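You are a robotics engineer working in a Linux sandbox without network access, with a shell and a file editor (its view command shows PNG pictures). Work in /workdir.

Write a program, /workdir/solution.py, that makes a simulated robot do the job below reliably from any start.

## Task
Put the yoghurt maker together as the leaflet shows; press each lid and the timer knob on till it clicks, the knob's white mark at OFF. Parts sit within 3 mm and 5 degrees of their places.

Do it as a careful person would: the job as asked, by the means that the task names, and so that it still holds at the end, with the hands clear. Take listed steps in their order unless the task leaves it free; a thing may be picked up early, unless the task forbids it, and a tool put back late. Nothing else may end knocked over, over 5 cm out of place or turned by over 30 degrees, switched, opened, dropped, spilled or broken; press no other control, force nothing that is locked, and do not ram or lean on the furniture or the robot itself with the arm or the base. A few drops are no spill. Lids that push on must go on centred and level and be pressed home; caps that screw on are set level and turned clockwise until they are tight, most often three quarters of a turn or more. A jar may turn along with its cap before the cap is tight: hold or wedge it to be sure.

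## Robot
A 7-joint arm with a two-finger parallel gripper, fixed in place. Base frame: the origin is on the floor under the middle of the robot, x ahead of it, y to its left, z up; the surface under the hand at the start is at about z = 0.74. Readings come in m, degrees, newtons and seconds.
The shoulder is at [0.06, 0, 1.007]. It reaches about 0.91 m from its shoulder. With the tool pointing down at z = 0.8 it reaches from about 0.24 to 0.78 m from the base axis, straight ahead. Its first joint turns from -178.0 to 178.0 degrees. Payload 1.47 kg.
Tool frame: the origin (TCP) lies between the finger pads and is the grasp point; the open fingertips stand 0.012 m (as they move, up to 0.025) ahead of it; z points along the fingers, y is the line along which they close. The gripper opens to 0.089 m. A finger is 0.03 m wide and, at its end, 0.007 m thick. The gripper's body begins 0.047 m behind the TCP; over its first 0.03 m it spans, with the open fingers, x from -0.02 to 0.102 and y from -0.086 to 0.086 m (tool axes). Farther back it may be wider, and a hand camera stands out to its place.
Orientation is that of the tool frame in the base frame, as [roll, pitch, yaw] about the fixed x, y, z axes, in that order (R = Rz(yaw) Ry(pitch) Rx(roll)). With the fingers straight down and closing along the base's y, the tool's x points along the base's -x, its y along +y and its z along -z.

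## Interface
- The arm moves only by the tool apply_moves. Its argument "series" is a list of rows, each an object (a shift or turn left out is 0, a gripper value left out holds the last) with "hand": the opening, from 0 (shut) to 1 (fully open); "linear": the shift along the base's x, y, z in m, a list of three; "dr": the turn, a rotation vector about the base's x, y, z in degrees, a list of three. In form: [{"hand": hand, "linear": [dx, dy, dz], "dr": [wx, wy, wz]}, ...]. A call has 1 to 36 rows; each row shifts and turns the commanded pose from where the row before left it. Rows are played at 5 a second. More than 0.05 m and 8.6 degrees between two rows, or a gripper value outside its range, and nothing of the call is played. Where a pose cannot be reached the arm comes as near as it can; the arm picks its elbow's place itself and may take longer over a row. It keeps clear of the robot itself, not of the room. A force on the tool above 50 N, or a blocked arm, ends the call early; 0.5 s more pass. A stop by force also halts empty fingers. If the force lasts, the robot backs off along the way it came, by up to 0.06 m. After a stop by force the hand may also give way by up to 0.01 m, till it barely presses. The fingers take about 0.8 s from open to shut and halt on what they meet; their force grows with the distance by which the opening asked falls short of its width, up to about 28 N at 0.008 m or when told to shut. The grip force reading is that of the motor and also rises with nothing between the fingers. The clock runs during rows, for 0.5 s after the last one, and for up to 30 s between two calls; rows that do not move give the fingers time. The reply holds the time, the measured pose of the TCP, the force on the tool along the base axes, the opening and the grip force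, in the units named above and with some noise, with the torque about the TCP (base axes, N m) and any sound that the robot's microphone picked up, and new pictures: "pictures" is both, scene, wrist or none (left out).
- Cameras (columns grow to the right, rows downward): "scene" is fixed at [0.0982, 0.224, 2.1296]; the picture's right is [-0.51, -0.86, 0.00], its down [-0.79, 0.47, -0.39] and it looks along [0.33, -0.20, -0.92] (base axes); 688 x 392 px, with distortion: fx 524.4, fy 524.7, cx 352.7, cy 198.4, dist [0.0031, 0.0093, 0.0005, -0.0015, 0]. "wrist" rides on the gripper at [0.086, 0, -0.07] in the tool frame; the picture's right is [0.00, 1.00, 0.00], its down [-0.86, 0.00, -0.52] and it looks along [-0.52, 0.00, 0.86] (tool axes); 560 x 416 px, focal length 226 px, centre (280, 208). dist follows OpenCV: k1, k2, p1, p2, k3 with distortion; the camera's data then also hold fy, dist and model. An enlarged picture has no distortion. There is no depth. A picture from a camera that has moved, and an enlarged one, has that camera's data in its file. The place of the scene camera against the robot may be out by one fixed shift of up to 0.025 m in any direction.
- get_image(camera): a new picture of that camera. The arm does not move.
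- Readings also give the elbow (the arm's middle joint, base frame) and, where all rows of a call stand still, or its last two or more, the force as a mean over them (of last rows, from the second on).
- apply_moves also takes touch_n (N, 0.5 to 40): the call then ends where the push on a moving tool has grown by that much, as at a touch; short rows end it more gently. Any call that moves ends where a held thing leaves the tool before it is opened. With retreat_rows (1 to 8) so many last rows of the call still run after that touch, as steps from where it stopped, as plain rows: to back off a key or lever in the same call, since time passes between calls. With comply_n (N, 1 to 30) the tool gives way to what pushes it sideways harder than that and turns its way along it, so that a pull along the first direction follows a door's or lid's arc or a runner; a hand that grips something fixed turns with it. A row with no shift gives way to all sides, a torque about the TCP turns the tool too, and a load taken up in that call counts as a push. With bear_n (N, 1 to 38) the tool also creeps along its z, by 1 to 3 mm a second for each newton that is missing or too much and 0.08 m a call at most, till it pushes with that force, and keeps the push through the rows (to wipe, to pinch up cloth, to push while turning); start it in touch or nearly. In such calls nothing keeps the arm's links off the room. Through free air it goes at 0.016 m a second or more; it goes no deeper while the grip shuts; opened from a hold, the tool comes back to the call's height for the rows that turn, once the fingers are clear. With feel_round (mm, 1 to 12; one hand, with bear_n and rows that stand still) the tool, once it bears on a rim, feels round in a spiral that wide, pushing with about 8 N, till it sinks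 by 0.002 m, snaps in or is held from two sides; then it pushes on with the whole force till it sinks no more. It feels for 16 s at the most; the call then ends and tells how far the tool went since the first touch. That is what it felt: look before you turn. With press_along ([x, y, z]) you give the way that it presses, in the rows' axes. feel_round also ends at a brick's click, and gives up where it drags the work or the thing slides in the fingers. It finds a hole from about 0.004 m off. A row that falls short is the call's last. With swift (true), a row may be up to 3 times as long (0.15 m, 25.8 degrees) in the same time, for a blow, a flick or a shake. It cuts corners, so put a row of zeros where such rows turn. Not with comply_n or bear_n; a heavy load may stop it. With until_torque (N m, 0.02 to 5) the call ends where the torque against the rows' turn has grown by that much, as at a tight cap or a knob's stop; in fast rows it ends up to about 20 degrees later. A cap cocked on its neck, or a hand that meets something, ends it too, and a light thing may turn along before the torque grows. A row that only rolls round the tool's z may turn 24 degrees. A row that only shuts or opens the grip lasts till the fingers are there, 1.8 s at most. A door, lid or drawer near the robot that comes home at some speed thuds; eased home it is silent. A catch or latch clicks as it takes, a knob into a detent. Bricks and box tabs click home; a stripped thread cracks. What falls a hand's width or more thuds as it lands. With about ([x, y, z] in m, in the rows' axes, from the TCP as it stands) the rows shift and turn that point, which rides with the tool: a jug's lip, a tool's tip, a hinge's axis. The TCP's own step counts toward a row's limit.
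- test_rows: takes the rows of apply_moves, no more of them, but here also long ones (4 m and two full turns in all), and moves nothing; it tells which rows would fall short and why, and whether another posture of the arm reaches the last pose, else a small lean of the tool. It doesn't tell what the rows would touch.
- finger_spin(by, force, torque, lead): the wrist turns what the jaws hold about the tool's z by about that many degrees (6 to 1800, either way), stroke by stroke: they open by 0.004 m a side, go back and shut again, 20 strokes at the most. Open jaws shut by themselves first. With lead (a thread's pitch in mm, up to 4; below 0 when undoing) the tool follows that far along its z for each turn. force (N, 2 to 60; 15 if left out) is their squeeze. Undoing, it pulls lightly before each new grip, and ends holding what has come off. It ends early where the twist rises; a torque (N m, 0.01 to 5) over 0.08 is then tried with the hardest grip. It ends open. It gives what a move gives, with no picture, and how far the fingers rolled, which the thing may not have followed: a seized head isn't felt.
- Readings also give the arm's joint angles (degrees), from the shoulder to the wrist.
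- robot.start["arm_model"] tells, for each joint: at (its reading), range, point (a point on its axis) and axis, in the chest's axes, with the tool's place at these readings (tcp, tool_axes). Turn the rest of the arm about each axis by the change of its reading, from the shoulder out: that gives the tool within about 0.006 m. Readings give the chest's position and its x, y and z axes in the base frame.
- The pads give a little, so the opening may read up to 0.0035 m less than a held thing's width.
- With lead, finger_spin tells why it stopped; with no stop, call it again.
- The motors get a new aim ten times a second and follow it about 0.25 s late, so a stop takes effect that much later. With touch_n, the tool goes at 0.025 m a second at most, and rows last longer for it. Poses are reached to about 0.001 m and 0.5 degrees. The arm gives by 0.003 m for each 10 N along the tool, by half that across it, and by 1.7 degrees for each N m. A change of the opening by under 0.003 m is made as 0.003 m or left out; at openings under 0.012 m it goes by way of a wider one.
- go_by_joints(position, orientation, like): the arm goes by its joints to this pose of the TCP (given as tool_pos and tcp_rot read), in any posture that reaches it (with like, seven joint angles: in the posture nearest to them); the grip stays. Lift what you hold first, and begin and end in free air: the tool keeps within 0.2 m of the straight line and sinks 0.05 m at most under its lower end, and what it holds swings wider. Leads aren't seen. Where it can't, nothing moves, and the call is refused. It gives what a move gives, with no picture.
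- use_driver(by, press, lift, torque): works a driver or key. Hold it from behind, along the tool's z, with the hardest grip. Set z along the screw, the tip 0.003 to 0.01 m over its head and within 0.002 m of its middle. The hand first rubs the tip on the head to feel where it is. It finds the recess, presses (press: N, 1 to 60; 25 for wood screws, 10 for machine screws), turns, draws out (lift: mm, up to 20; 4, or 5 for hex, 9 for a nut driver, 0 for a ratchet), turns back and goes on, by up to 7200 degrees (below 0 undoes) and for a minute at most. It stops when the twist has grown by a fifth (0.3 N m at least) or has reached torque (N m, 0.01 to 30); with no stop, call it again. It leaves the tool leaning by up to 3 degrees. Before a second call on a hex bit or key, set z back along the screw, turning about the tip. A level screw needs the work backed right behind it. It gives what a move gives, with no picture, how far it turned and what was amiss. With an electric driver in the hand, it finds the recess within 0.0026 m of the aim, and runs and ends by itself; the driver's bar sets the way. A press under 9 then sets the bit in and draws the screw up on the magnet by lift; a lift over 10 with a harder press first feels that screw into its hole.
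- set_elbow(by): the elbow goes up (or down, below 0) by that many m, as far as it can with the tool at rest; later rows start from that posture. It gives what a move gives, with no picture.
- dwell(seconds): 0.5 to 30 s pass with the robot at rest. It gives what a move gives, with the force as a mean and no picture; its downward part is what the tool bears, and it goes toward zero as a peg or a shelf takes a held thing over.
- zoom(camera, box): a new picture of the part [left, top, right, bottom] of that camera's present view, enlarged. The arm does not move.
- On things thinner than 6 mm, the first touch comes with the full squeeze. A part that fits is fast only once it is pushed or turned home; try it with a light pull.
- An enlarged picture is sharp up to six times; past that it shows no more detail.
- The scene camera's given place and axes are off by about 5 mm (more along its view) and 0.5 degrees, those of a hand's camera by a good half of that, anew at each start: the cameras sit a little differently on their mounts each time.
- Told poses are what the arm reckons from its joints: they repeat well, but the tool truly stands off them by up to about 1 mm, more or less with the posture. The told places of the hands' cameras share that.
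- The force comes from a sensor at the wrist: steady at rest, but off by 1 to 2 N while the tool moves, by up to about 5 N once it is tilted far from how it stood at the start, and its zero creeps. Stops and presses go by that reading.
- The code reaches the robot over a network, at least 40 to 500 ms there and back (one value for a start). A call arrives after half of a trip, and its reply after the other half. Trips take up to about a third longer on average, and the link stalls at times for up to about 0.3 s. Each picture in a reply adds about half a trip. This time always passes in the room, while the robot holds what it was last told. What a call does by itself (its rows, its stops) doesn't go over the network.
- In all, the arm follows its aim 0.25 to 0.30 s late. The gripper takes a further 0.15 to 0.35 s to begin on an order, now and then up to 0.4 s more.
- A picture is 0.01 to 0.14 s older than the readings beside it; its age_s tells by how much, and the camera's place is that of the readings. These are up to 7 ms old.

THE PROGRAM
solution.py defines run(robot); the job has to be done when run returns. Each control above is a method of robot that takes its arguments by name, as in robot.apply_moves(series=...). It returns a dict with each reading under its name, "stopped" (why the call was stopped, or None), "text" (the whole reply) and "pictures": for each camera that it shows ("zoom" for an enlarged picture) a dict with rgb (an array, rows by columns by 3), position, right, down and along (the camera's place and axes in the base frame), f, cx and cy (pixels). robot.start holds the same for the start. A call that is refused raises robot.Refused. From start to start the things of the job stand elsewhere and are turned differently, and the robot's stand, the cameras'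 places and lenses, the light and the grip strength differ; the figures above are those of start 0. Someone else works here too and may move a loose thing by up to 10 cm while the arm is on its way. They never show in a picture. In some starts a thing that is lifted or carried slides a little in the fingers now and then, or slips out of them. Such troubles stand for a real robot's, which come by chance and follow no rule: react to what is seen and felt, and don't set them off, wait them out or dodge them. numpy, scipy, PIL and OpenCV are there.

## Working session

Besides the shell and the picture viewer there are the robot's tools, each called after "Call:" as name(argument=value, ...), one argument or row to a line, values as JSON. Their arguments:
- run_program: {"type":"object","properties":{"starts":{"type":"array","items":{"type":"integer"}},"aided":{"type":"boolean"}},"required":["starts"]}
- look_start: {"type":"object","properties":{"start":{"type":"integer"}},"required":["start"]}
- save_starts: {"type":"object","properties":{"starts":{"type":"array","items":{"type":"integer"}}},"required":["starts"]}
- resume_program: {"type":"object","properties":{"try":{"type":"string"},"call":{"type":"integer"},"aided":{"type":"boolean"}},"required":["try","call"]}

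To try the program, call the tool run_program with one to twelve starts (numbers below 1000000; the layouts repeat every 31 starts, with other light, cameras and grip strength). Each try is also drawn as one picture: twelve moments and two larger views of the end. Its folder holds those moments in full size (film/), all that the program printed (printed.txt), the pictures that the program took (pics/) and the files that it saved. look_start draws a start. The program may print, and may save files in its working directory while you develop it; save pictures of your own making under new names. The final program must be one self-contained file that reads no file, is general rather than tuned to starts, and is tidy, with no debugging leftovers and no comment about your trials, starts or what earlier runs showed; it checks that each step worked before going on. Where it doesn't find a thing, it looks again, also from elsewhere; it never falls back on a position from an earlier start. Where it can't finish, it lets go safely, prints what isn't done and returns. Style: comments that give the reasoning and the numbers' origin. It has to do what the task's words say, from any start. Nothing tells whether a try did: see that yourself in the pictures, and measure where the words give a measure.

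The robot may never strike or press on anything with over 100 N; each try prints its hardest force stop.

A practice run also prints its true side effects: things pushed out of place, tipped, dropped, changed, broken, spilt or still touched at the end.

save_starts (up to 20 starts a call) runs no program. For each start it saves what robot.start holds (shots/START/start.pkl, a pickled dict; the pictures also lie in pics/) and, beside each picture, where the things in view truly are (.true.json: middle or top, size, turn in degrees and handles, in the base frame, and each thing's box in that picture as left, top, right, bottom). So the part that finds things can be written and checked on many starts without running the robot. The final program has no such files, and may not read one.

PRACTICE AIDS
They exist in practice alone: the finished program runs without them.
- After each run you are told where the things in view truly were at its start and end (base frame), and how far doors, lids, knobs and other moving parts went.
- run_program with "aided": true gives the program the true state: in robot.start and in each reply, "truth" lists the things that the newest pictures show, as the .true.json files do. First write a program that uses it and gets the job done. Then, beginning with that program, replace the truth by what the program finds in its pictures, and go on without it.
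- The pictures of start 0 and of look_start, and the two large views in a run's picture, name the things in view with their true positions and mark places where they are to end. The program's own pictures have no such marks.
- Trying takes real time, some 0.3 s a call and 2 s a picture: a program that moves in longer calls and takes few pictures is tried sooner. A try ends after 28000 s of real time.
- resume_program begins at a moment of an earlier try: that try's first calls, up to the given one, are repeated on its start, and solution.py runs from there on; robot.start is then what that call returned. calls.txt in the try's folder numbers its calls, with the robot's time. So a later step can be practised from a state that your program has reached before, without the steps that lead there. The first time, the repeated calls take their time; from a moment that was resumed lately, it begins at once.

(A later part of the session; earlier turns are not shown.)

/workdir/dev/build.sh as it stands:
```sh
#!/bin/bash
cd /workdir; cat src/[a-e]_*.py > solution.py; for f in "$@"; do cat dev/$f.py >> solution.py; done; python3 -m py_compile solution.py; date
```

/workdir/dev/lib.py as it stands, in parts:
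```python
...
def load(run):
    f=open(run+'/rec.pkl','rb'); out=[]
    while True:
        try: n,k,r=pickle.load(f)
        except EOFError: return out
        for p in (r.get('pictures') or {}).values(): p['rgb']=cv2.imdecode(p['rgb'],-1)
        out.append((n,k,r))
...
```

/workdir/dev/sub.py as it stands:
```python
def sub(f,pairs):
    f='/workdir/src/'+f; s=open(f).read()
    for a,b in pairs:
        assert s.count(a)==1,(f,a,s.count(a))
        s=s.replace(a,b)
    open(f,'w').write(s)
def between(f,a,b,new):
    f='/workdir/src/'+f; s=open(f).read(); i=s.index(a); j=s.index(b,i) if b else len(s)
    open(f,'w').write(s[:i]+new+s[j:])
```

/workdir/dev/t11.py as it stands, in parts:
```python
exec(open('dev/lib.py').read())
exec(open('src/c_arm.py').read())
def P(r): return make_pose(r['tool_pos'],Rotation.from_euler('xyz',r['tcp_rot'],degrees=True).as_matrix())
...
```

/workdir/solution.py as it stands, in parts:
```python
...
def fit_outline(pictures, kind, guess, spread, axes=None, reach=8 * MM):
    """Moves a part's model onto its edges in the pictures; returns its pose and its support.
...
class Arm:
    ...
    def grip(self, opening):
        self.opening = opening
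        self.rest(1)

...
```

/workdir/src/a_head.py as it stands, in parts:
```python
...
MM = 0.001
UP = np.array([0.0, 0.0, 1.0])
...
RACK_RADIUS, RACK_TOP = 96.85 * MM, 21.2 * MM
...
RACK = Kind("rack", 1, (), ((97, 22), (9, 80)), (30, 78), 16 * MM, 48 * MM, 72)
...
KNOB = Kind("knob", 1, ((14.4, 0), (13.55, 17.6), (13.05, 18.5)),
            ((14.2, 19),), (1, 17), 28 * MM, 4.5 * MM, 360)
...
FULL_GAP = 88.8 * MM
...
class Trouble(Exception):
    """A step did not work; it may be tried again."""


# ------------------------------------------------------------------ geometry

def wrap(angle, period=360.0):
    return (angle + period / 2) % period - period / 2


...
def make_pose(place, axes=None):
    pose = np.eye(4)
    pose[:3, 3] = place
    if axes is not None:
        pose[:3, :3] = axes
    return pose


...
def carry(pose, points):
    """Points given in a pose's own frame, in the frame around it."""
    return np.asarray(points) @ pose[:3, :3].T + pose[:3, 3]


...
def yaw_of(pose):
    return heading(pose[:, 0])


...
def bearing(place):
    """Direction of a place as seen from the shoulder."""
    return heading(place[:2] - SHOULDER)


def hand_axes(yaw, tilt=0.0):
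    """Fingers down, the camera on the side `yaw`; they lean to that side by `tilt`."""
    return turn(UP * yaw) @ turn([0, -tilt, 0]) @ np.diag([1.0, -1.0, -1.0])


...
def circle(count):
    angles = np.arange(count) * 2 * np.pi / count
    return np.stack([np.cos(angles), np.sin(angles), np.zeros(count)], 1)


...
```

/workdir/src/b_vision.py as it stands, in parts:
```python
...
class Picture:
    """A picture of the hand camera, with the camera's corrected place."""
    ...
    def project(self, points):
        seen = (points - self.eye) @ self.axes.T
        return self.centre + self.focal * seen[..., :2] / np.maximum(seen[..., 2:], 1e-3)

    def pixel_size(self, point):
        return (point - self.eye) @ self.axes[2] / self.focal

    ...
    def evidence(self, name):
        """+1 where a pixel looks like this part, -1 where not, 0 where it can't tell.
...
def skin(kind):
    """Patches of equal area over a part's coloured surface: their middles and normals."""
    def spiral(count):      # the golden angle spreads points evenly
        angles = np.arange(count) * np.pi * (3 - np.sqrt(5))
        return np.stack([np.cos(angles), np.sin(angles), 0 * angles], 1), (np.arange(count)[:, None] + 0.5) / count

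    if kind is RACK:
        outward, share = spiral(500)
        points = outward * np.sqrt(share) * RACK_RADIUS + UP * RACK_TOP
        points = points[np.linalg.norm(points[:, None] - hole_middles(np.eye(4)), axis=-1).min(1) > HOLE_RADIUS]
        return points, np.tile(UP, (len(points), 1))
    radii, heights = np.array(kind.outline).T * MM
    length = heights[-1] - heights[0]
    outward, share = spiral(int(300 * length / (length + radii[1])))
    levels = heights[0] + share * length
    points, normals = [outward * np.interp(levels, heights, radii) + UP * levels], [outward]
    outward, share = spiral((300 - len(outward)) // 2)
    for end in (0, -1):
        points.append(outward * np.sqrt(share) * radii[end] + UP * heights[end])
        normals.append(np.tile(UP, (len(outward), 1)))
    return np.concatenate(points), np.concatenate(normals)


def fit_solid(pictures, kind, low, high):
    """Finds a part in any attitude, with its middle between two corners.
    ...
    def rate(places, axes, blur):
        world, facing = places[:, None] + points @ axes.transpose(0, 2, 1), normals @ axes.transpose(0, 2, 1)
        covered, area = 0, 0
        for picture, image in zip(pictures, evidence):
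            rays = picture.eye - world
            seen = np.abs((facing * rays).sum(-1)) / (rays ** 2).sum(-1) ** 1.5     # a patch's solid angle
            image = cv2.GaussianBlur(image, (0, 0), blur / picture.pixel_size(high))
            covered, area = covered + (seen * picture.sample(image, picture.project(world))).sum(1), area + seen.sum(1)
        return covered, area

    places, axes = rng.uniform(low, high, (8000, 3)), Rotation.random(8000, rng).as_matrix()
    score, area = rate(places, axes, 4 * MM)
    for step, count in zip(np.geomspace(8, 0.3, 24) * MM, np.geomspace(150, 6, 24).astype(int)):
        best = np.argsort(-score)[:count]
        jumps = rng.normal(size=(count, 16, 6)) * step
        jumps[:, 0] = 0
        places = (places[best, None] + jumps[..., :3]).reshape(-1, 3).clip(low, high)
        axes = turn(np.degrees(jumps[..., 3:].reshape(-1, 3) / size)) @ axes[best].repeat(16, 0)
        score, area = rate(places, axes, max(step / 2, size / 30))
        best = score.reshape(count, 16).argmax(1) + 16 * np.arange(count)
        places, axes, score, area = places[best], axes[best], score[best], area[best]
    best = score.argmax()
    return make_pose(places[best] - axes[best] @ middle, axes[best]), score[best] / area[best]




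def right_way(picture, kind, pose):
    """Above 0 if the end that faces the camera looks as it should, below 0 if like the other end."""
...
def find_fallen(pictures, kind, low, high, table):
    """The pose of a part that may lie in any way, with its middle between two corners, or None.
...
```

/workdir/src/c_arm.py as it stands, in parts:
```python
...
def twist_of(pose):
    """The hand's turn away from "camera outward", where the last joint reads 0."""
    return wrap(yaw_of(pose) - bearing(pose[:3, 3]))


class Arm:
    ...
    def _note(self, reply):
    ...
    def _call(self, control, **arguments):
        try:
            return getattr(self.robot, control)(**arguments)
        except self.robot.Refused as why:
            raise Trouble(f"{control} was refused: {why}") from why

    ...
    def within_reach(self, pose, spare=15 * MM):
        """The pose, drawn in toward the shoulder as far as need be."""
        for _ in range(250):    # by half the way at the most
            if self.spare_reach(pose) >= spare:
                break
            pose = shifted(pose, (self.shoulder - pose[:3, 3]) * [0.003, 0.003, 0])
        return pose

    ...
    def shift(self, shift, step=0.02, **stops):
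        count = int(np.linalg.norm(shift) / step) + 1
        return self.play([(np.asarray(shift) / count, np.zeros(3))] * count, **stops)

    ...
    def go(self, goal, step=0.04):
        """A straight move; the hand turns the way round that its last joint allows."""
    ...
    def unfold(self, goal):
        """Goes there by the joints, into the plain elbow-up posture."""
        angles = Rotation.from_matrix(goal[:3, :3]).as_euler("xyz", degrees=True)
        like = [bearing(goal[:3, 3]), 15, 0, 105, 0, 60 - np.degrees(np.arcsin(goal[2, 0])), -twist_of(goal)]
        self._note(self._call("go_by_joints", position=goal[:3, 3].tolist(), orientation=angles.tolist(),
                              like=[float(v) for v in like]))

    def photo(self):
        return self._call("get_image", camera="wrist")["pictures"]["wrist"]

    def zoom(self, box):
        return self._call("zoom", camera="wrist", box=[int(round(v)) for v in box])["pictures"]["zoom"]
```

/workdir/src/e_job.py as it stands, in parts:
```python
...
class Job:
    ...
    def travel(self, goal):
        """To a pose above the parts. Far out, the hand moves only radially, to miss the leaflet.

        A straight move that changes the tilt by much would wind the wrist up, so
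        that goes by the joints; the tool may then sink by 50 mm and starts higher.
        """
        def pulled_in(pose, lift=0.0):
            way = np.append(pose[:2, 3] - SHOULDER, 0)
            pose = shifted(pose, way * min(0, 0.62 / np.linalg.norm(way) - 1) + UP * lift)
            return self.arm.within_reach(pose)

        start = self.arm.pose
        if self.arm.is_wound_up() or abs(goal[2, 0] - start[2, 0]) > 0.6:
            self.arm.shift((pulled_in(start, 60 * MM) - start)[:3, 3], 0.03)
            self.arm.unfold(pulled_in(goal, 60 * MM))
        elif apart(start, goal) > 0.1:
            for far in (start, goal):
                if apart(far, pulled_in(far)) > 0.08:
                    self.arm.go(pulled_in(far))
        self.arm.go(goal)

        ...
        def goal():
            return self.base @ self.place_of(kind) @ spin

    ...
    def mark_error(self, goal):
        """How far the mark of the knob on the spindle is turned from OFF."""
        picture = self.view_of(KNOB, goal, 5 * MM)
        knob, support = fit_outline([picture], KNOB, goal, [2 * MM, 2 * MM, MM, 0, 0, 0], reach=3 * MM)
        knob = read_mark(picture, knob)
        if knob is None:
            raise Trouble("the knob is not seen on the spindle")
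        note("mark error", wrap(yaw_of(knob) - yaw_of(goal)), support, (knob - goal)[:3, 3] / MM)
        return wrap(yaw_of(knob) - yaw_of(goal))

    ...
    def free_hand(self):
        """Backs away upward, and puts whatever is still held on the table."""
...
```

View /workdir/v/a.png

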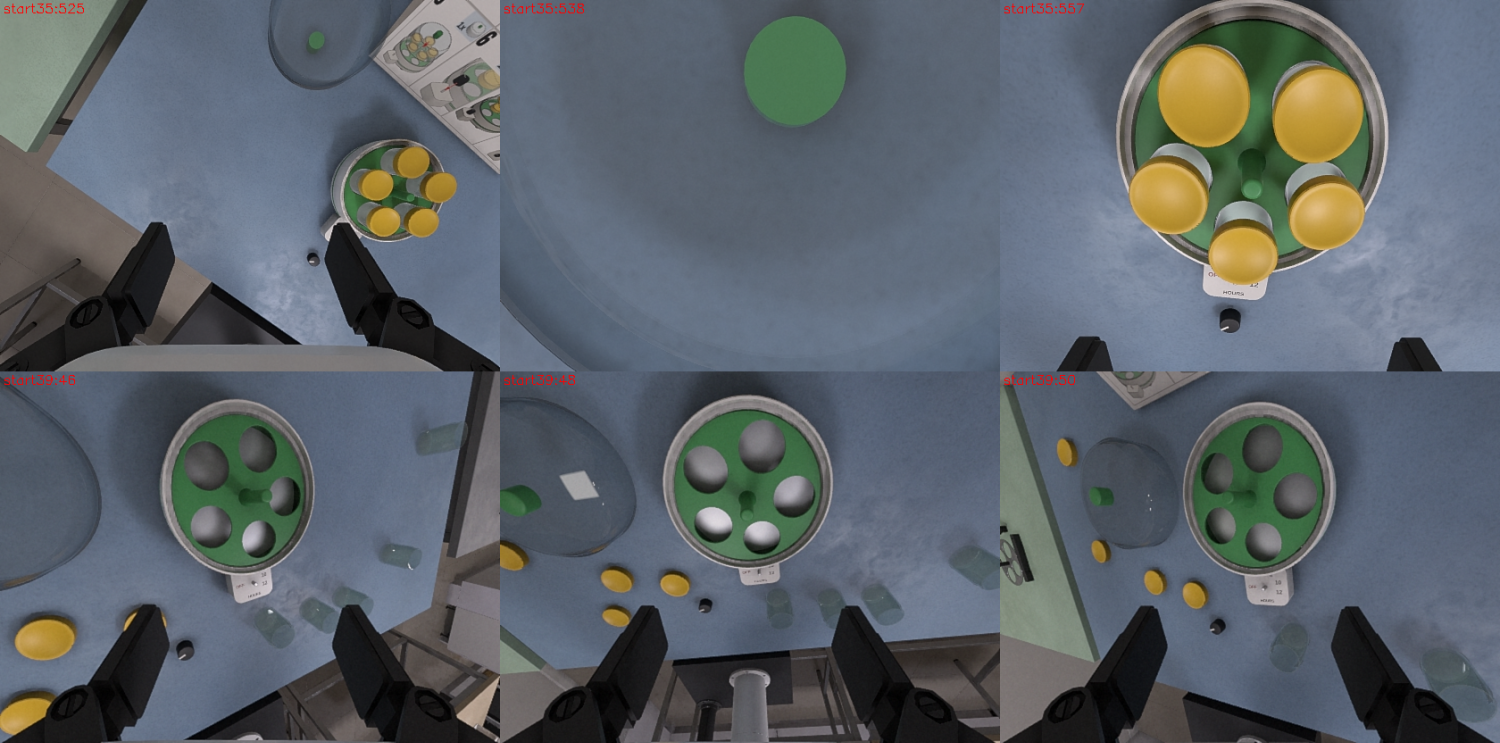

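```bash
cd /workdir; cat > dev/t13.py <<'EOF'
exec(open('dev/lib.py').read())
def note(*a): print(*a)
R=load('runs/020_start39')
ps=[Picture(R[i][2]['pictures']['wrist'],np.zeros(6),0.0888) for i,x in enumerate(R[:12]) if x[0]=='get_image']
tc=np.median([p.table_colour for p in ps],0); print(tc)
ims=[]
for n in (46,48,50):
    p=Picture(R[n][2]['pictures']['zoom'],np.zeros(6),0.0888,tc)
    g=p.tint[p.tint>0.2]; print(np.percentile(g,[5,25,50,75,95]), np.percentile(p.warm[p.tint>0.3],[5,50,95]))
    ims.append(np.uint8(127+127*p.evidence('rack')))
cv2.imwrite('v/a.png',np.hstack(ims))
EOF
python3 dev/t13.py
```

```text
[-0.13 -0.02]
[0.24 0.36 0.46 0.53 0.55] [0.07 0.09 0.78]
[0.25 0.37 0.44 0.51 0.55] [0.07 0.09 0.75]
[0.26 0.42 0.52 0.55 0.57] [0.07 0.08 0.74]
```

View /workdir/v/a.png

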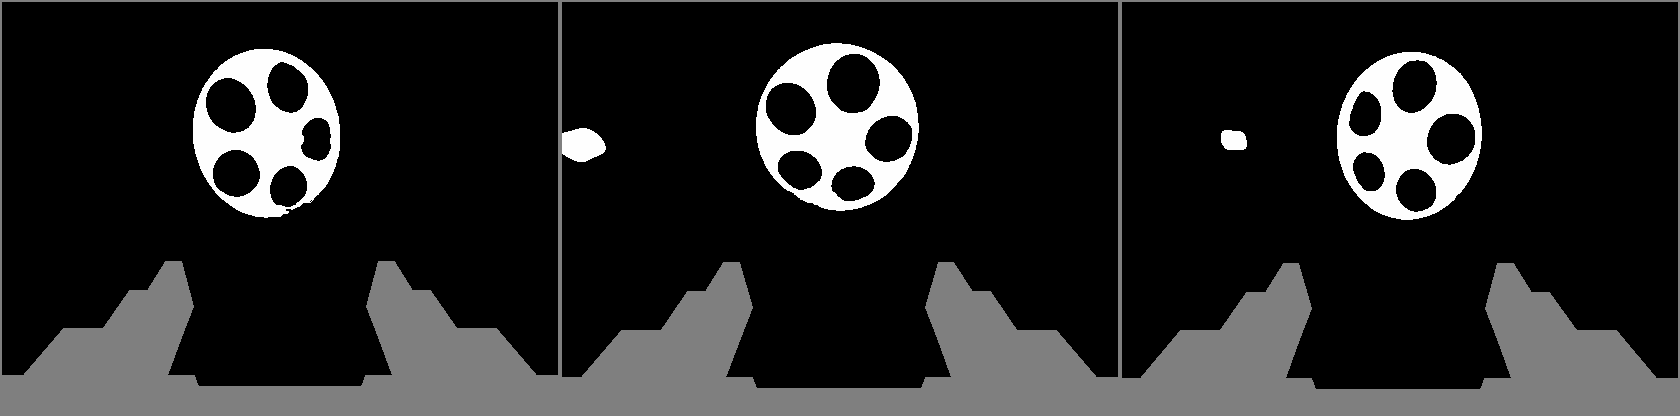

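```bash
cd /workdir; cat dev/t7.py; cat >> dev/t13.py <<'EOF'
P=[Picture(R[n][2]['pictures']['zoom'],np.zeros(6),0.0888,tc) for n in (46,48,50)]
pt=np.array([0.61,-0.08,0.8]); low,high=pt-0.16,pt+0.16; low[2],high[2]=0.745,0.92
print([(p.pixel_size(high),p.pixel_size((low+high)/2)) for p in P])
print(find_fallen(P,RACK,low,high,0.74))
EOF
python3 dev/t13.py | tail -8
```

```text
exec(open('dev/lib.py').read())
V=[0]
def note(*a):
    if V[0]: print('      ',*[round(float(x),2) if isinstance(x,(float,np.floating)) else x for x in a])
V[0]='-v' in sys.argv
ims=[]
for run in [a for a in sys.argv[1:] if a!='-v']:
    if run=='t':
        for run,n,kind,c in (('011_start6',311,LID,(0.489,-0.325,0.75)),('011_start6',337,KNOB,(0.538,-0.335,0.754)),('011_start4',336,KNOB,(0.567,-0.279,0.749))):
            r=Run(run); ps=[r.pic(i) for i in (n-4,n-2,n)]; c=np.array(c); t0=time.time()
            pose=find_fallen(ps,kind,c-[.05,.05,0.005],c+.05,r.base[2,3])
            print(run,kind.name,(carry(pose,kind.middle)-c)*1000,lean_of(pose),heading(pose[:,2]),time.time()-t0); ims.append(overlay(ps[1],kind,pose)[20:380,100:460])
        continue
    r=Run('011_start'+run); f=open(r.d+'/views.pkl','rb'); known=[]
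    while True:
        try: n,tag,base,fitted=pickle.load(f)
        except EOFError: break
        if tag=='natural': continue
        kind=LID if int(run) in (3,4,6) else JAR
        ps=[r.pic(i) for i in (n-4,n-2,n)]
        for p in ps:
            for k,pose in [(KN[k],base@q) for k,q in fitted]+known:
                if k is kind: p.hide(k,pose)
        t0=time.time(); pose=find_fallen(ps,kind,base[:3,3]+[-.14,-.14,.04],base[:3,3]+[.14,.14,.15],base[2,3]); t0=time.time()-t0
        if pose is None: print(run,n,tag,None); continue
        mid=carry(pose,UP*kind.height/2); T=[t for t in r.R[n][2]['truth'] if NAME.get(t['name'].split()[-1])==kind.name]
        t=min(T,key=lambda t:np.linalg.norm(mid-t['centre']))
        print(run,n,tag,(mid-t['centre'])*1000,round(lean_of(pose)),t['tilt'],round(t0,1))
        if tag!='ref':
            known.append((kind,pose))
            q=r.pic(n-2); ims.append(overlay(q,kind,pose)[20:380,100:460])
c=7; ims+=[ims[0]*0]*(-len(ims)%c)
M=np.vstack([np.hstack(ims[i:i+c]) for i in range(0,len(ims),c)])[:,:,::-1]; cv2.imwrite('v/a.png',cv2.resize(M,None,fx=.6,fy=.6,interpolation=cv2.INTER_AREA))
[0.26 0.42 0.52 0.55 0.57] [0.07 0.08 0.74]
[(np.float64(0.0003467269795180093), np.float64(0.001133900407624116)), (np.float64(0.0005168184740026179), np.float64(0.0011427516913920536)), (np.float64(0.0009666163628544362), np.float64(0.0011323492740631564))]
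solid rack [631.68 -81.63 793.24] 2.2157357065868126 0.3059972682149375
  guess 2.2157357065868126 1.7129086604211983 0.0 0.8952702702702703 0.9652389908393486
[[-0.5  -0.87  0.03  0.63]
 [ 0.87 -0.5  -0.   -0.08]
 [ 0.02  0.02  1.    0.78]
 [ 0.    0.    0.    1.  ]]
```

```bash
cd /workdir; ls -d runs/011*; python3 dev/t7.py 1 2 3 4 5 6 t > /tmp/before.txt 2>&1; python3 - <<'EOF'
exec(open('/workdir/dev/sub.py').read())
sub('b_vision.py',[('picture.pixel_size(high))','picture.pixel_size((low + high) / 2))'),('''score[best] / area[best]




def right_way''','''score[best] / area[best]


def right_way''')])
EOF
python3 dev/t13.py | tail -6 | head -2; python3 dev/t7.py 1 2 3 4 5 6 t > /tmp/after.txt 2>&1; paste <(cut -c1-75 /tmp/before.txt) <(cut -c1-75 /tmp/after.txt) | column -t -s$'\t' | cut -c1-160
```

```text
runs/011_start12
runs/011_start13
runs/011_start3
runs/011_start4
runs/011_start5
runs/011_start6
runs/011_start8
solid rack [631.33 -80.39 795.75] 0.2547784206620924 0.398058855538743
  guess 0.2547784206620924 1.713657981629663 0.0 0.9005059021922428 0.9704745953906615bash: column: command not found
```

```bash
cd /workdir; tail -3 /tmp/before.txt; git -C /workdir status >/dev/null 2>&1; sed -i 's/picture.pixel_size((low + high) \/ 2))/picture.pixel_size(high))/' src/b_vision.py; python3 dev/t7.py 3 4 5 6 8 12 13 t > /tmp/before.txt 2>&1; sed -i 's/picture.pixel_size(high))/picture.pixel_size((low + high) \/ 2))/' src/b_vision.py;  python3 dev/t7.py 3 4 5 6 8 12 13 t > /tmp/after.txt 2>&1; paste <(cut -c1-70 /tmp/before.txt) <(cut -c1-70 /tmp/after.txt) | expand -t 60
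```

```text
    r=Run('011_start'+run); f=open(r.d+'/views.pkl','rb'); known=[]
  File "<string>", line 39, in __init__
IndexError: list index out of range
3 276 ref None                                              3 276 ref None
3 325 drop lid [-0.75  0.73 -0.49] 108 108 2.0              3 325 drop lid [-0.74  0.73 -0.49] 108 108 2.0
3 347 drop lid [-0.29  0.48  0.45] 99 98 1.9                3 347 drop lid [-0.29  0.48  0.43] 99 98 2.0
4 213 ref None                                              4 213 ref None
4 235 drop lid [-0.5  -0.87 -0.54] 11 12 1.9                4 235 drop lid [-0.5  -0.87 -0.54] 11 12 1.9
4 257 drop lid [-0.2  -0.9  -0.56] 91 90 1.8                4 257 drop lid [-0.2  -0.89 -0.57] 90 90 1.7
5 83 ref None                                               5 83 ref None
5 105 drop jar [ 0.73 -0.88 -0.6 ] 65 64 1.9                5 105 drop jar [ 0.74 -0.92 -0.43] 65 64 1.9
5 127 drop jar [ 0.33 -0.83 -0.4 ] 91 86 1.9                5 127 drop jar [ 0.32 -0.86 -0.89] 86 86 1.9
5 149 drop jar [-0.76 -0.06 -0.73] 27 31 2.0                5 149 drop jar [-0.6  -0.36 -0.46] 28 31 1.8
6 219 ref None                                              6 219 ref None
6 241 drop lid [-0.42 -1.02 -1.71] 10 11 1.9                6 241 drop lid [-0.42 -1.02 -1.71] 10 11 1.7
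6 263 drop lid [-0.39 -0.83 -1.38] 99 99 1.9                6 263 drop lid [-0.39 -0.83 -1.36] 99 99 1.8
6 285 drop lid [-0.35 -0.75 -1.28] 35 35 2.0                6 285 drop lid [-0.35 -0.74 -1.29] 35 35 1.7
8 104 ref None                                              8 104 ref None
8 126 drop jar [-0.73 -1.17  1.78] 97 90 2.0                8 126 drop jar [-0.7  -1.24  1.78] 97 90 1.9
8 148 drop jar [-0.84 -0.99 -0.16] 2 0 1.9                  8 148 drop jar [-0.65 -1.11 -0.26] 2 0 1.8
8 170 drop jar [-0.52 -1.32 -0.24] 50 49 1.8                8 170 drop jar [-0.48 -1.28 -0.11] 50 49 1.8
12 58 ref None                                              12 58 ref None
12 80 drop jar [ 0.28  0.6  -0.85] 45 45 1.9                12 80 drop jar [ 0.28  0.57 -0.88] 45 45 1.8
12 102 drop jar [1.74 0.81 1.3 ] 96 90 1.9                  12 102 drop jar [1.72 0.81 1.34] 96 90 1.8
12 124 drop jar [10.23 -1.4  -6.78] 15 43 1.8               12 124 drop jar [ 7.59 -1.5  -7.21] 22 43 1.9
13 184 ref None                                             13 184 ref None
011_start6 lid [-0.62 -1.71 -3.1 ] 180.0 -87.80030423693827 1.98355960                                                  011_start6 lid [-0.63 -1.7  -3.1 ] 179.99999829245272 122.564012524556
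011_start6 knob [-1.59 -0.83 -1.56] 92.37736342143563 10.6769961650006                                                  011_start6 knob [-1.6  -0.83 -1.55] 92.3653681892297 10.66256106922516
011_start4 knob [-0.96 -0.55 -0.05] 0.8898481497217334 -172.4440930077                                                  011_start4 knob [-0.96 -0.55 -0.05] 0.8706000029313384 -177.8687317446
```

```bash
cd /workdir; sed -i 's/max(step \/ 2, size \/ 30))/max(step \/ 2, 1.2 * MM))/' src/b_vision.py; python3 dev/t13.py | tail -6 | head -2;  python3 dev/t7.py 3 4 5 6 8 12 13 t > /tmp/after.txt 2>&1; cut -c1-70 /tmp/after.txt
```

```text
solid rack [631.96 -80.47 795.69] 1.7252166057822023 0.43991732164400754
  guess 1.7252166057822023 1.72198151529731 0.0 0.902027027027027 0.9719954153846825
3 276 ref None
3 325 drop lid [-0.76  0.73 -0.52] 108 108 1.8
3 347 drop lid [-0.29  0.46  0.43] 99 98 1.9
4 213 ref None
4 235 drop lid [-0.48 -0.86 -0.48] 11 12 1.9
4 257 drop lid [-0.2  -0.89 -0.56] 90 90 1.8
5 83 ref None
5 105 drop jar [ 0.73 -0.9  -0.55] 65 64 1.8
5 127 drop jar [ 0.29 -0.44 -0.33] 89 86 2.0
5 149 drop jar [-0.87  0.1  -0.92] 26 31 1.8
6 219 ref None
6 241 drop lid [-0.41 -1.02 -1.7 ] 10 11 1.8
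6 263 drop lid [-0.39 -0.82 -1.41] 99 99 1.8
6 285 drop lid [-0.34 -0.74 -1.28] 35 35 1.9
8 104 ref None
8 126 drop jar [-0.19 -1.44  0.87] 84 90 1.9
8 148 drop jar [-0.65 -1.11 -0.27] 2 0 1.9
8 170 drop jar [-0.49 -1.31 -0.32] 50 49 1.9
12 58 ref None
12 80 drop jar [ 0.26  0.6  -0.89] 45 45 1.8
12 102 drop jar [1.73 0.76 1.44] 96 90 1.9
12 124 drop jar [ 5.96 -1.99 -5.51] 23 43 1.9
13 184 ref None
011_start6 lid [-0.63 -1.7  -3.1 ] 179.99999879258172 -72.318082553558
011_start6 knob [-1.6  -0.84 -1.54] 92.36399872897128 10.6719885529316
011_start4 knob [-0.96 -0.55 -0.05] 0.8679462645740511 -178.1153190276
```

```bash
cd /workdir; grep -m1 calibrate runs/020_start39/out.txt; cat >> dev/t13.py <<'EOF'
import re
l=[x for x in open('runs/020_start39/out.txt') if 'calibrate' in x][0]; g=[np.array(x.split(),float) for x in re.findall(r'\[([^\]]*)\]',l)]
m=np.concatenate([g[2]/1000,g[3]])
P=[Picture(R[n][2]['pictures']['zoom'],m,0.0888,tc) for n in (46,48,50)]
pose=find_fallen(P,RACK,low,high,0.74); print(yaw_of(pose))
rough,e=fit_solid(P,RACK,low,high); print(yaw_of(rough),e)
im=[]
for p in P:
    I=p.rgb.astype(np.uint8).copy()
    for q in p.project(carry(rough,skin(RACK)[0])): cv2.circle(I,(int(q[0]),int(q[1])),1,(255,0,0),-1)
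    im.append(I[20:250,160:400])
cv2.imwrite('v/a.png',cv2.resize(np.hstack(im)[:,:,::-1],None,fx=1.6,fy=1.6))
EOF
python3 dev/t13.py | tail -4
```

```text
[21] calibrate [630.42 -79.29 739.84] -179.92 [-3.15 -0.77  2.55] [ 0.05  0.29 -0.09] 0.94 40
solid rack [630.01 -79.91 794.31] 0.7227810146948838 0.442856970568701
  guess 0.7227810146948838 0.8292891069657465 0.0 0.9949664429530202 1.0649591108742953
-24.315198622628433
-20.048513040351327 0.442856970568701
```

View /workdir/v/a.png

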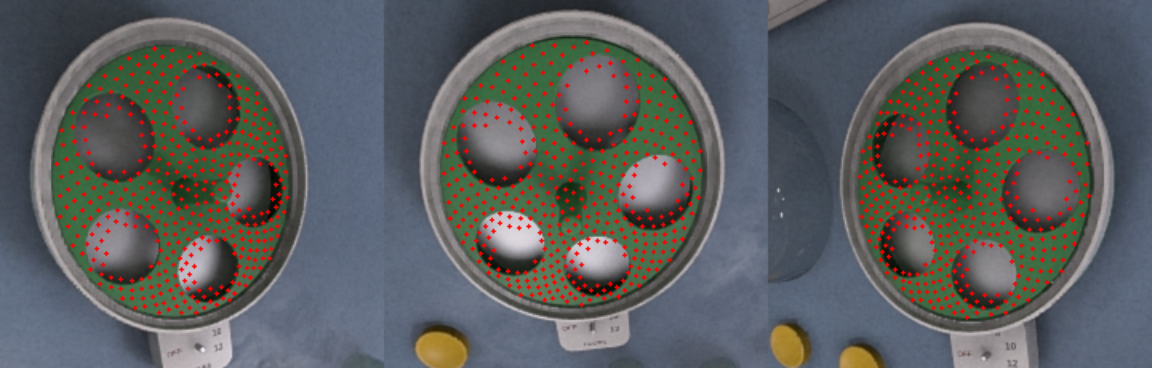

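```bash
cd /workdir; python3 - <<'EOF'
exec(open('/workdir/dev/sub.py').read())
sub('b_vision.py',[('''        points = outward * np.sqrt(share) * RACK_RADIUS + UP * RACK_TOP
''','''        points = outward * np.sqrt(share) * RACK_RADIUS
'''),('''        return points, np.tile(UP, (len(points), 1))
''','''        return points + UP * RACK_TOP, np.tile(UP, (len(points), 1))
''')])
sub('e_job.py',[('''            self.arm.shift((pulled_in(start, 60 * MM) - start)[:3, 3], 0.03)
            self.arm.unfold(pulled_in(goal, 60 * MM))
''','''            self.arm.shift((pulled_in(start, 60 * MM) - start)[:3, 3], 0.03)
            self.arm.unfold(pulled_in(goal, 60 * MM))
''')])
sub('c_arm.py',[('''        """Goes there by the joints, into the plain elbow-up posture."""
        angles = Rotation.from_matrix(goal[:3, :3]).as_euler("xyz", degrees=True)
        like = [bearing(goal[:3, 3]), 15, 0, 105, 0, 60 - np.degrees(np.arcsin(goal[2, 0])), -twist_of(goal)]
        self._note(self._call("go_by_joints", position=goal[:3, 3].tolist(), orientation=angles.tolist(),
                              like=[float(v) for v in like]))
''','''        """Goes there by the joints, into the plain elbow-up posture.

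        Where the robot finds no such way, the hand first untwists at a mild
        tilt; from there it can tilt in the arm's own plane by a straight move.
        """
        def by_joints(pose):
            angles = Rotation.from_matrix(pose[:3, :3]).as_euler("xyz", degrees=True)
            like = [bearing(pose[:3, 3]), 15, 0, 105, 0, 60 - np.degrees(np.arcsin(pose[2, 0])), -twist_of(pose)]
            with suppress(self.robot.Refused):
                self._note(self.robot.go_by_joints(position=pose[:3, 3].tolist(), orientation=angles.tolist(),
                                                   like=[float(v) for v in like]))
                return True
            return False

        if by_joints(goal):
            return
        plain = self.within_reach(make_pose(goal[:3, 3], hand_axes(bearing(goal[:3, 3]), 20)))
        for pose in (plain, goal):
            if not by_joints(pose):
                self.go(pose)
''')])
EOF
python3 dev/t13.py | tail -2; grep -n "except\|suppress" src/*.py
```

```text
-24.31685189496137
-24.520709364203576 0.9308169754714293
src/a_head.py:13:from contextlib import suppress
src/c_arm.py:40:        except self.robot.Refused as why:
src/c_arm.py:138:            with suppress(self.robot.Refused):
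src/e_job.py:201:            with suppress(Trouble):
src/e_job.py:584:            except Trouble as why:
src/e_job.py:592:        with suppress(Trouble):
src/e_job.py:601:            with suppress(Trouble):
src/e_job.py:603:        with suppress(Trouble):
```

```bash
cd /workdir; python3 - <<'EOF'
exec(open('/workdir/dev/sub.py').read())
sub('a_head.py',[('''    """A step did not work; it may be tried again."""
''','''    """A step did not work; it may be tried again."""


SETBACKS = (Trouble, ValueError, cv2.error)     # a picture that shows too little can also break a fit
''')])
sub('e_job.py',[('''            except Trouble as why:
                print(f"Looking again''','''            except SETBACKS as why:
                print(f"Looking again'''),
('''        with suppress(Trouble):
            self.arm.grip(FULL_GAP)''','''        with suppress(*SETBACKS):
            self.arm.grip(FULL_GAP)'''),
('''            with suppress(Trouble):
                self.free_hand()''','''            with suppress(*SETBACKS):
                self.free_hand()'''),
('''        knob, support = fit_outline([picture], KNOB, goal, [2 * MM, 2 * MM, MM, 0, 0, 0], reach=3 * MM)
''','''        knob, _ = fit_outline([picture], KNOB, goal, [2 * MM, 2 * MM, MM, 0, 0, 0], reach=3 * MM)
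'''),
('wrap(yaw_of(knob) - yaw_of(goal)), support, (knob','wrap(yaw_of(knob) - yaw_of(goal)), _, (knob'),
])
EOF
cat > dev/final.py <<'EOF'
import re,glob,ast,collections
src=''.join(open(f).read() for f in sorted(glob.glob('/workdir/src/[a-e]_*.py')))
out=''.join(l for l in src.splitlines(True) if not re.match(r'\s*(note|keep|audit|audit_part)\(',l))
out=out.rstrip('\n')+'\n'
open('/workdir/solution.py','w').write(out)
t=ast.parse(out)
for i,l in enumerate(out.splitlines(),1):
    if len(l)>120 or l!=l.rstrip(): print('style',i,len(l))
if '\n\n\n\n' in out: print('blank lines')
for f in ast.walk(t):
    if isinstance(f,ast.FunctionDef):
        st={n.id for n in ast.walk(f) if isinstance(n,ast.Name) and isinstance(n.ctx,ast.Store)}|{a.arg for a in f.args.args}
        ld={n.id for n in ast.walk(f) if isinstance(n,ast.Name) and isinstance(n.ctx,ast.Load)}
        u=st-ld-{'_','self'}
        if u: print('unused',f.name,u)
words=collections.Counter(re.findall(r'\w+',out))
for n in ast.walk(t):
    if isinstance(n,(ast.FunctionDef,ast.ClassDef)) and words[n.name]<2: print('unused def',n.name)
for n in t.body:
    if isinstance(n,ast.Assign):
        for x in ast.walk(n.targets[0]):
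            if isinstance(x,ast.Name) and words[x.id]<2: print('unused const',x.id)
print(len(out.splitlines()),'lines')
EOF
python3 dev/final.py; grep -nE "\b(note|keep|audit)\b" solution.py | head
```

```text
unused def run
1798 lines
```

Call:
run_program(
  starts=[62,64,69,71,73,76],
)

```text
start 62: the program ran to its end; ended at 753 s after 457 calls; force stops 0; side effects: none; picture: runs/021_start62/film.png
truly, at the start (base frame, m): yoghurt maker base middle [0.603, 0.02, 0.773], turned -90.0 degrees; green jar rack middle [0.7, -0.221, 0.78], turned 177.0 degrees; glass yoghurt jar middle [0.359, -0.06, 0.775], turned 26.0 degrees; glass yoghurt jar middle [0.532, -0.21, 0.775], turned -66.0 degrees; glass yoghurt jar middle [0.505, -0.305, 0.775], turned 130.0 degrees; glass yoghurt jar middle [0.509, -0.405, 0.775], turned 99.0 degrees; glass yoghurt jar middle [0.666, -0.487, 0.775], turned 176.0 degrees; clear dome cover middle [0.701, 0.264, 0.789], turned -89.0 degrees; yellow jar lid middle [0.374, 0.125, 0.747], turned 45.0 degrees; yellow jar lid middle [0.504, 0.21, 0.747], turned 30.0 degrees; yellow jar lid middle [0.495, 0.345, 0.747], turned 16.0 degrees; yellow jar lid middle [0.534, 0.434, 0.747], turned -77.0 degrees; yellow jar lid middle [0.663, 0.434, 0.747], turned 20.0 degrees; black timer knob middle [0.456, -0.168, 0.749], turned -146.0 degrees
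truly, at the end (base frame, m): yoghurt maker base middle [0.603, 0.02, 0.773], turned -90.0 degrees; green jar rack middle [0.63, 0.02, 0.814], turned -162.0 degrees; glass yoghurt jar middle [0.679, -0.017, 0.809], turned 0.0 degrees; glass yoghurt jar middle [0.68, 0.056, 0.809], turned 29.0 degrees; glass yoghurt jar middle [0.609, -0.04, 0.809], turned -140.0 degrees; glass yoghurt jar middle [0.61, 0.08, 0.809], turned 84.0 degrees; glass yoghurt jar middle [0.566, 0.02, 0.809], turned -143.0 degrees; clear dome cover middle [0.63, 0.019, 0.847], turned -109.0 degrees; yellow jar lid middle [0.679, -0.017, 0.84], turned 15.0 degrees; yellow jar lid middle [0.68, 0.056, 0.84], turned 30.0 degrees; yellow jar lid middle [0.609, -0.04, 0.84], turned -44.0 degrees; yellow jar lid middle [0.61, 0.08, 0.84], turned -103.0 degrees; yellow jar lid middle [0.566, 0.02, 0.84], turned 15.0 degrees; black timer knob middle [0.495, 0.02, 0.786], turned -91.0 degrees
The yoghurt maker is put together.

start 64: the program ran to its end; ended at 1009 s after 534 calls; force stops 0; side effects: none; picture: runs/021_start64/film.png
truly, at the start (base frame, m): yoghurt maker base middle [0.601, 0.03, 0.773], turned -92.0 degrees; green jar rack middle [0.691, -0.236, 0.78], turned -75.0 degrees; glass yoghurt jar middle [0.465, -0.179, 0.775], turned 149.0 degrees; glass yoghurt jar middle [0.351, -0.304, 0.775], turned 144.0 degrees; glass yoghurt jar middle [0.361, -0.399, 0.775], turned -124.0 degrees; glass yoghurt jar middle [0.52, -0.335, 0.775], turned -126.0 degrees; glass yoghurt jar middle [0.688, -0.484, 0.775], turned -88.0 degrees; clear dome cover middle [0.678, 0.321, 0.789], turned 0.0 degrees; yellow jar lid middle [0.355, 0.09, 0.747], turned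 124.0 degrees; yellow jar lid middle [0.417, 0.224, 0.747], turned 121.0 degrees; yellow jar lid middle [0.366, 0.367, 0.747], turned -32.0 degrees; yellow jar lid middle [0.505, 0.367, 0.747], turned -27.0 degrees; yellow jar lid middle [0.758, 0.495, 0.747], turned -109.0 degrees; black timer knob middle [0.407, -0.028, 0.749], turned -157.0 degrees
truly, at the end (base frame, m): yoghurt maker base middle [0.601, 0.03, 0.773], turned -92.0 degrees; green jar rack middle [0.629, 0.029, 0.814], turned -20.0 degrees; glass yoghurt jar middle [0.681, 0.064, 0.809], turned -143.0 degrees; glass yoghurt jar middle [0.678, -0.009, 0.809], turned 151.0 degrees; glass yoghurt jar middle [0.607, -0.03, 0.809], turned -21.0 degrees; glass yoghurt jar middle [0.611, 0.09, 0.809], turned -153.0 degrees; glass yoghurt jar middle [0.566, 0.032, 0.809], turned -51.0 degrees; clear dome cover middle [0.629, 0.029, 0.847], turned -29.0 degrees; yellow jar lid middle [0.678, -0.009, 0.84], turned 107.0 degrees; yellow jar lid middle [0.681, 0.064, 0.84], turned 154.0 degrees; yellow jar lid middle [0.607, -0.03, 0.84], turned -99.0 degrees; yellow jar lid middle [0.611, 0.09, 0.84], turned -139.0 degrees; yellow jar lid middle [0.566, 0.032, 0.84], turned -151.0 degrees; black timer knob middle [0.494, 0.034, 0.786], turned -93.0 degrees
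Looking again: the jar is not where it was seen.
The yoghurt maker is put together.

start 69: the program ran to its end; ended at 825 s after 504 calls; force stops 0; side effects: none; picture: runs/021_start69/film.png
truly, at the start (base frame, m): yoghurt maker base middle [0.603, 0.02, 0.773], turned -90.0 degrees; green jar rack middle [0.666, -0.242, 0.78], turned -87.0 degrees; glass yoghurt jar middle [0.344, -0.063, 0.775], turned 31.0 degrees; glass yoghurt jar middle [0.303, -0.206, 0.775], turned 117.0 degrees; glass yoghurt jar middle [0.479, -0.25, 0.775], turned -116.0 degrees; glass yoghurt jar middle [0.39, -0.402, 0.775], turned -105.0 degrees; glass yoghurt jar middle [0.527, -0.432, 0.775], turned 77.0 degrees; clear dome cover middle [0.705, 0.263, 0.789], turned -92.0 degrees; yellow jar lid middle [0.42, 0.223, 0.747], turned -89.0 degrees; yellow jar lid middle [0.52, 0.227, 0.747], turned -144.0 degrees; yellow jar lid middle [0.461, 0.357, 0.747], turned -148.0 degrees; yellow jar lid middle [0.466, 0.495, 0.747], turned -166.0 degrees; yellow jar lid middle [0.677, 0.437, 0.747], turned -17.0 degrees; black timer knob middle [0.483, -0.18, 0.749], turned 173.0 degrees
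truly, at the end (base frame, m): yoghurt maker base middle [0.603, 0.02, 0.773], turned -90.0 degrees; green jar rack middle [0.63, 0.02, 0.814], turned -90.0 degrees; glass yoghurt jar middle [0.567, 0.02, 0.809], turned 46.0 degrees; glass yoghurt jar middle [0.681, -0.017, 0.809], turned 122.0 degrees; glass yoghurt jar middle [0.681, 0.057, 0.809], turned -36.0 degrees; glass yoghurt jar middle [0.61, -0.041, 0.809], turned 5.0 degrees; glass yoghurt jar middle [0.61, 0.08, 0.809], turned 67.0 degrees; clear dome cover middle [0.631, 0.02, 0.847], turned -112.0 degrees; yellow jar lid middle [0.681, -0.017, 0.84], turned -124.0 degrees; yellow jar lid middle [0.681, 0.057, 0.84], turned 116.0 degrees; yellow jar lid middle [0.61, -0.041, 0.84], turned 157.0 degrees; yellow jar lid middle [0.61, 0.08, 0.84], turned 159.0 degrees; yellow jar lid middle [0.567, 0.02, 0.84], turned -16.0 degrees; black timer knob middle [0.495, 0.02, 0.786], turned -91.0 degrees
Looking again: the jar is not where it was seen.
Looking again: the jar is not where it was seen.
The yoghurt maker is put together.

start 71: the program ran to its end; ended at 688 s after 474 calls; force stops 0; side effects: none; picture: runs/021_start71/film.png
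truly, at the start (base frame, m): yoghurt maker base middle [0.656, 0.028, 0.773], turned -87.0 degrees; green jar rack middle [0.664, -0.229, 0.78], turned -84.0 degrees; glass yoghurt jar middle [0.395, -0.31, 0.775], turned -40.0 degrees; glass yoghurt jar middle [0.364, -0.111, 0.775], turned -29.0 degrees; glass yoghurt jar middle [0.504, -0.355, 0.775], turned -4.0 degrees; glass yoghurt jar middle [0.557, -0.485, 0.775], turned -128.0 degrees; glass yoghurt jar middle [0.86, -0.312, 0.775], turned 6.0 degrees; clear dome cover middle [0.69, 0.264, 0.789], turned -90.0 degrees; yellow jar lid middle [0.456, 0.126, 0.747], turned 95.0 degrees; yellow jar lid middle [0.519, 0.258, 0.747], turned 21.0 degrees; yellow jar lid middle [0.438, 0.387, 0.747], turned 110.0 degrees; yellow jar lid middle [0.563, 0.426, 0.747], turned 137.0 degrees; yellow jar lid middle [0.685, 0.446, 0.747], turned 132.0 degrees; black timer knob middle [0.437, -0.044, 0.749], turned -80.0 degrees
truly, at the end (base frame, m): yoghurt maker base middle [0.656, 0.028, 0.773], turned -87.0 degrees; green jar rack middle [0.684, 0.029, 0.814], turned -87.0 degrees; glass yoghurt jar middle [0.733, 0.068, 0.809], turned 52.0 degrees; glass yoghurt jar middle [0.736, -0.006, 0.809], turned -42.0 degrees; glass yoghurt jar middle [0.667, -0.033, 0.809], turned 94.0 degrees; glass yoghurt jar middle [0.662, 0.088, 0.809], turned -141.0 degrees; clear dome cover middle [0.684, 0.029, 0.847], turned -112.0 degrees; yellow jar lid middle [0.736, -0.006, 0.84], turned 77.0 degrees; yellow jar lid middle [0.733, 0.068, 0.84], turned -166.0 degrees; yellow jar lid middle [0.667, -0.033, 0.84], turned 58.0 degrees; yellow jar lid middle [0.662, 0.088, 0.84], turned 120.0 degrees; yellow jar lid middle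 [0.621, 0.026, 0.84], turned 101.0 degrees; black timer knob middle [0.549, 0.023, 0.786], turned -88.0 degrees; leaflet middle [0.929, 0.02, 0.873], turned -90.0 degrees
The yoghurt maker is put together.

start 73: the program ran to its end; ended at 739 s after 490 calls; force stops 0; side effects: none; picture: runs/021_start73/film.png
truly, at the start (base frame, m): yoghurt maker base middle [0.603, 0.02, 0.773], turned -90.0 degrees; green jar rack middle [0.67, -0.227, 0.78], turned -74.0 degrees; glass yoghurt jar middle [0.379, -0.079, 0.775], turned 151.0 degrees; glass yoghurt jar middle [0.495, -0.218, 0.775], turned -172.0 degrees; glass yoghurt jar middle [0.341, -0.208, 0.775], turned -29.0 degrees; glass yoghurt jar middle [0.45, -0.393, 0.775], turned 8.0 degrees; glass yoghurt jar middle [0.567, -0.427, 0.775], turned -31.0 degrees; clear dome cover middle [0.69, 0.264, 0.789], turned -90.0 degrees; yellow jar lid middle [0.521, 0.181, 0.747], turned 80.0 degrees; yellow jar lid middle [0.54, 0.272, 0.747], turned 4.0 degrees; yellow jar lid middle [0.393, 0.235, 0.747], turned 40.0 degrees; yellow jar lid middle [0.507, 0.39, 0.747], turned -116.0 degrees; yellow jar lid middle [0.662, 0.428, 0.747], turned 106.0 degrees; black timer knob middle [0.42, 0.058, 0.749], turned 105.0 degrees
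truly, at the end (base frame, m): yoghurt maker base middle [0.603, 0.02, 0.773], turned -90.0 degrees; green jar rack middle [0.631, 0.02, 0.814], turned -18.0 degrees; glass yoghurt jar middle [0.682, -0.016, 0.809], turned 131.0 degrees; glass yoghurt jar middle [0.611, -0.04, 0.809], turned -87.0 degrees; glass yoghurt jar middle [0.682, 0.058, 0.809], turned 56.0 degrees; glass yoghurt jar middle [0.612, 0.081, 0.809], turned -7.0 degrees; glass yoghurt jar middle [0.568, 0.021, 0.809], turned 9.0 degrees; clear dome cover middle [0.631, 0.021, 0.847], turned -110.0 degrees; yellow jar lid middle [0.682, 0.058, 0.84], turned -120.0 degrees; yellow jar lid middle [0.611, -0.04, 0.84], turned -46.0 degrees; yellow jar lid middle [0.682, -0.016, 0.84], turned 0.0 degrees; yellow jar lid middle [0.612, 0.081, 0.84], turned -141.0 degrees; yellow jar lid middle [0.568, 0.021, 0.84], turned 71.0 degrees; black timer knob middle [0.495, 0.02, 0.786], turned -90.0 degrees
Looking again: the lid is not where it was seen.
Looking again: the lid is not where it was seen.
The yoghurt maker is put together.

start 76: the program ran to its end; ended at 865 s after 493 calls; force stops 0; side effects: none; picture: runs/021_start76/film.png
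truly, at the start (base frame, m): yoghurt maker base middle [0.642, 0.022, 0.773], turned -89.0 degrees; green jar rack middle [0.69, -0.22, 0.78], turned -75.0 degrees; glass yoghurt jar middle [0.515, -0.232, 0.775], turned 113.0 degrees; glass yoghurt jar middle [0.415, -0.328, 0.775], turned 18.0 degrees; glass yoghurt jar middle [0.509, -0.149, 0.775], turned 76.0 degrees; glass yoghurt jar middle [0.605, -0.431, 0.775], turned 9.0 degrees; glass yoghurt jar middle [0.767, -0.446, 0.775], turned 69.0 degrees; clear dome cover middle [0.684, 0.254, 0.789], turned -90.0 degrees; yellow jar lid middle [0.423, 0.078, 0.747], turned -84.0 degrees; yellow jar lid middle [0.457, 0.216, 0.747], turned -34.0 degrees; yellow jar lid middle [0.367, 0.316, 0.747], turned -154.0 degrees; yellow jar lid middle [0.562, 0.421, 0.747], turned -126.0 degrees; yellow jar lid middle [0.762, 0.429, 0.747], turned -121.0 degrees; black timer knob middle [0.363, -0.081, 0.749], turned 98.0 degrees
truly, at the end (base frame, m): yoghurt maker base middle [0.642, 0.022, 0.773], turned -89.0 degrees; green jar rack middle [0.669, 0.022, 0.814], turned -17.0 degrees; glass yoghurt jar middle [0.649, -0.038, 0.809], turned -161.0 degrees; glass yoghurt jar middle [0.719, 0.061, 0.809], turned 109.0 degrees; glass yoghurt jar middle [0.72, -0.014, 0.809], turned 87.0 degrees; glass yoghurt jar middle [0.647, 0.082, 0.809], turned -7.0 degrees; glass yoghurt jar middle [0.605, 0.021, 0.809], turned 102.0 degrees; clear dome cover middle [0.67, 0.022, 0.847], turned -110.0 degrees; yellow jar lid middle [0.72, -0.014, 0.84], turned -99.0 degrees; yellow jar lid middle [0.649, -0.038, 0.84], turned -79.0 degrees; yellow jar lid middle [0.719, 0.061, 0.84], turned -129.0 degrees; yellow jar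 lid middle [0.647, 0.082, 0.84], turned -156.0 degrees; yellow jar lid middle [0.605, 0.021, 0.84], turned 110.0 degrees; black timer knob middle [0.535, 0.021, 0.786], turned -90.0 degrees
The yoghurt maker is put together.
```

```bash
cd /workdir; mkdir -p safe; cp solution.py safe/solution_021.py; rm -rf src_v3; cp -r src src_v3; dev/build.sh debug x_fall
```

```text
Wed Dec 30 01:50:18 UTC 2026
```

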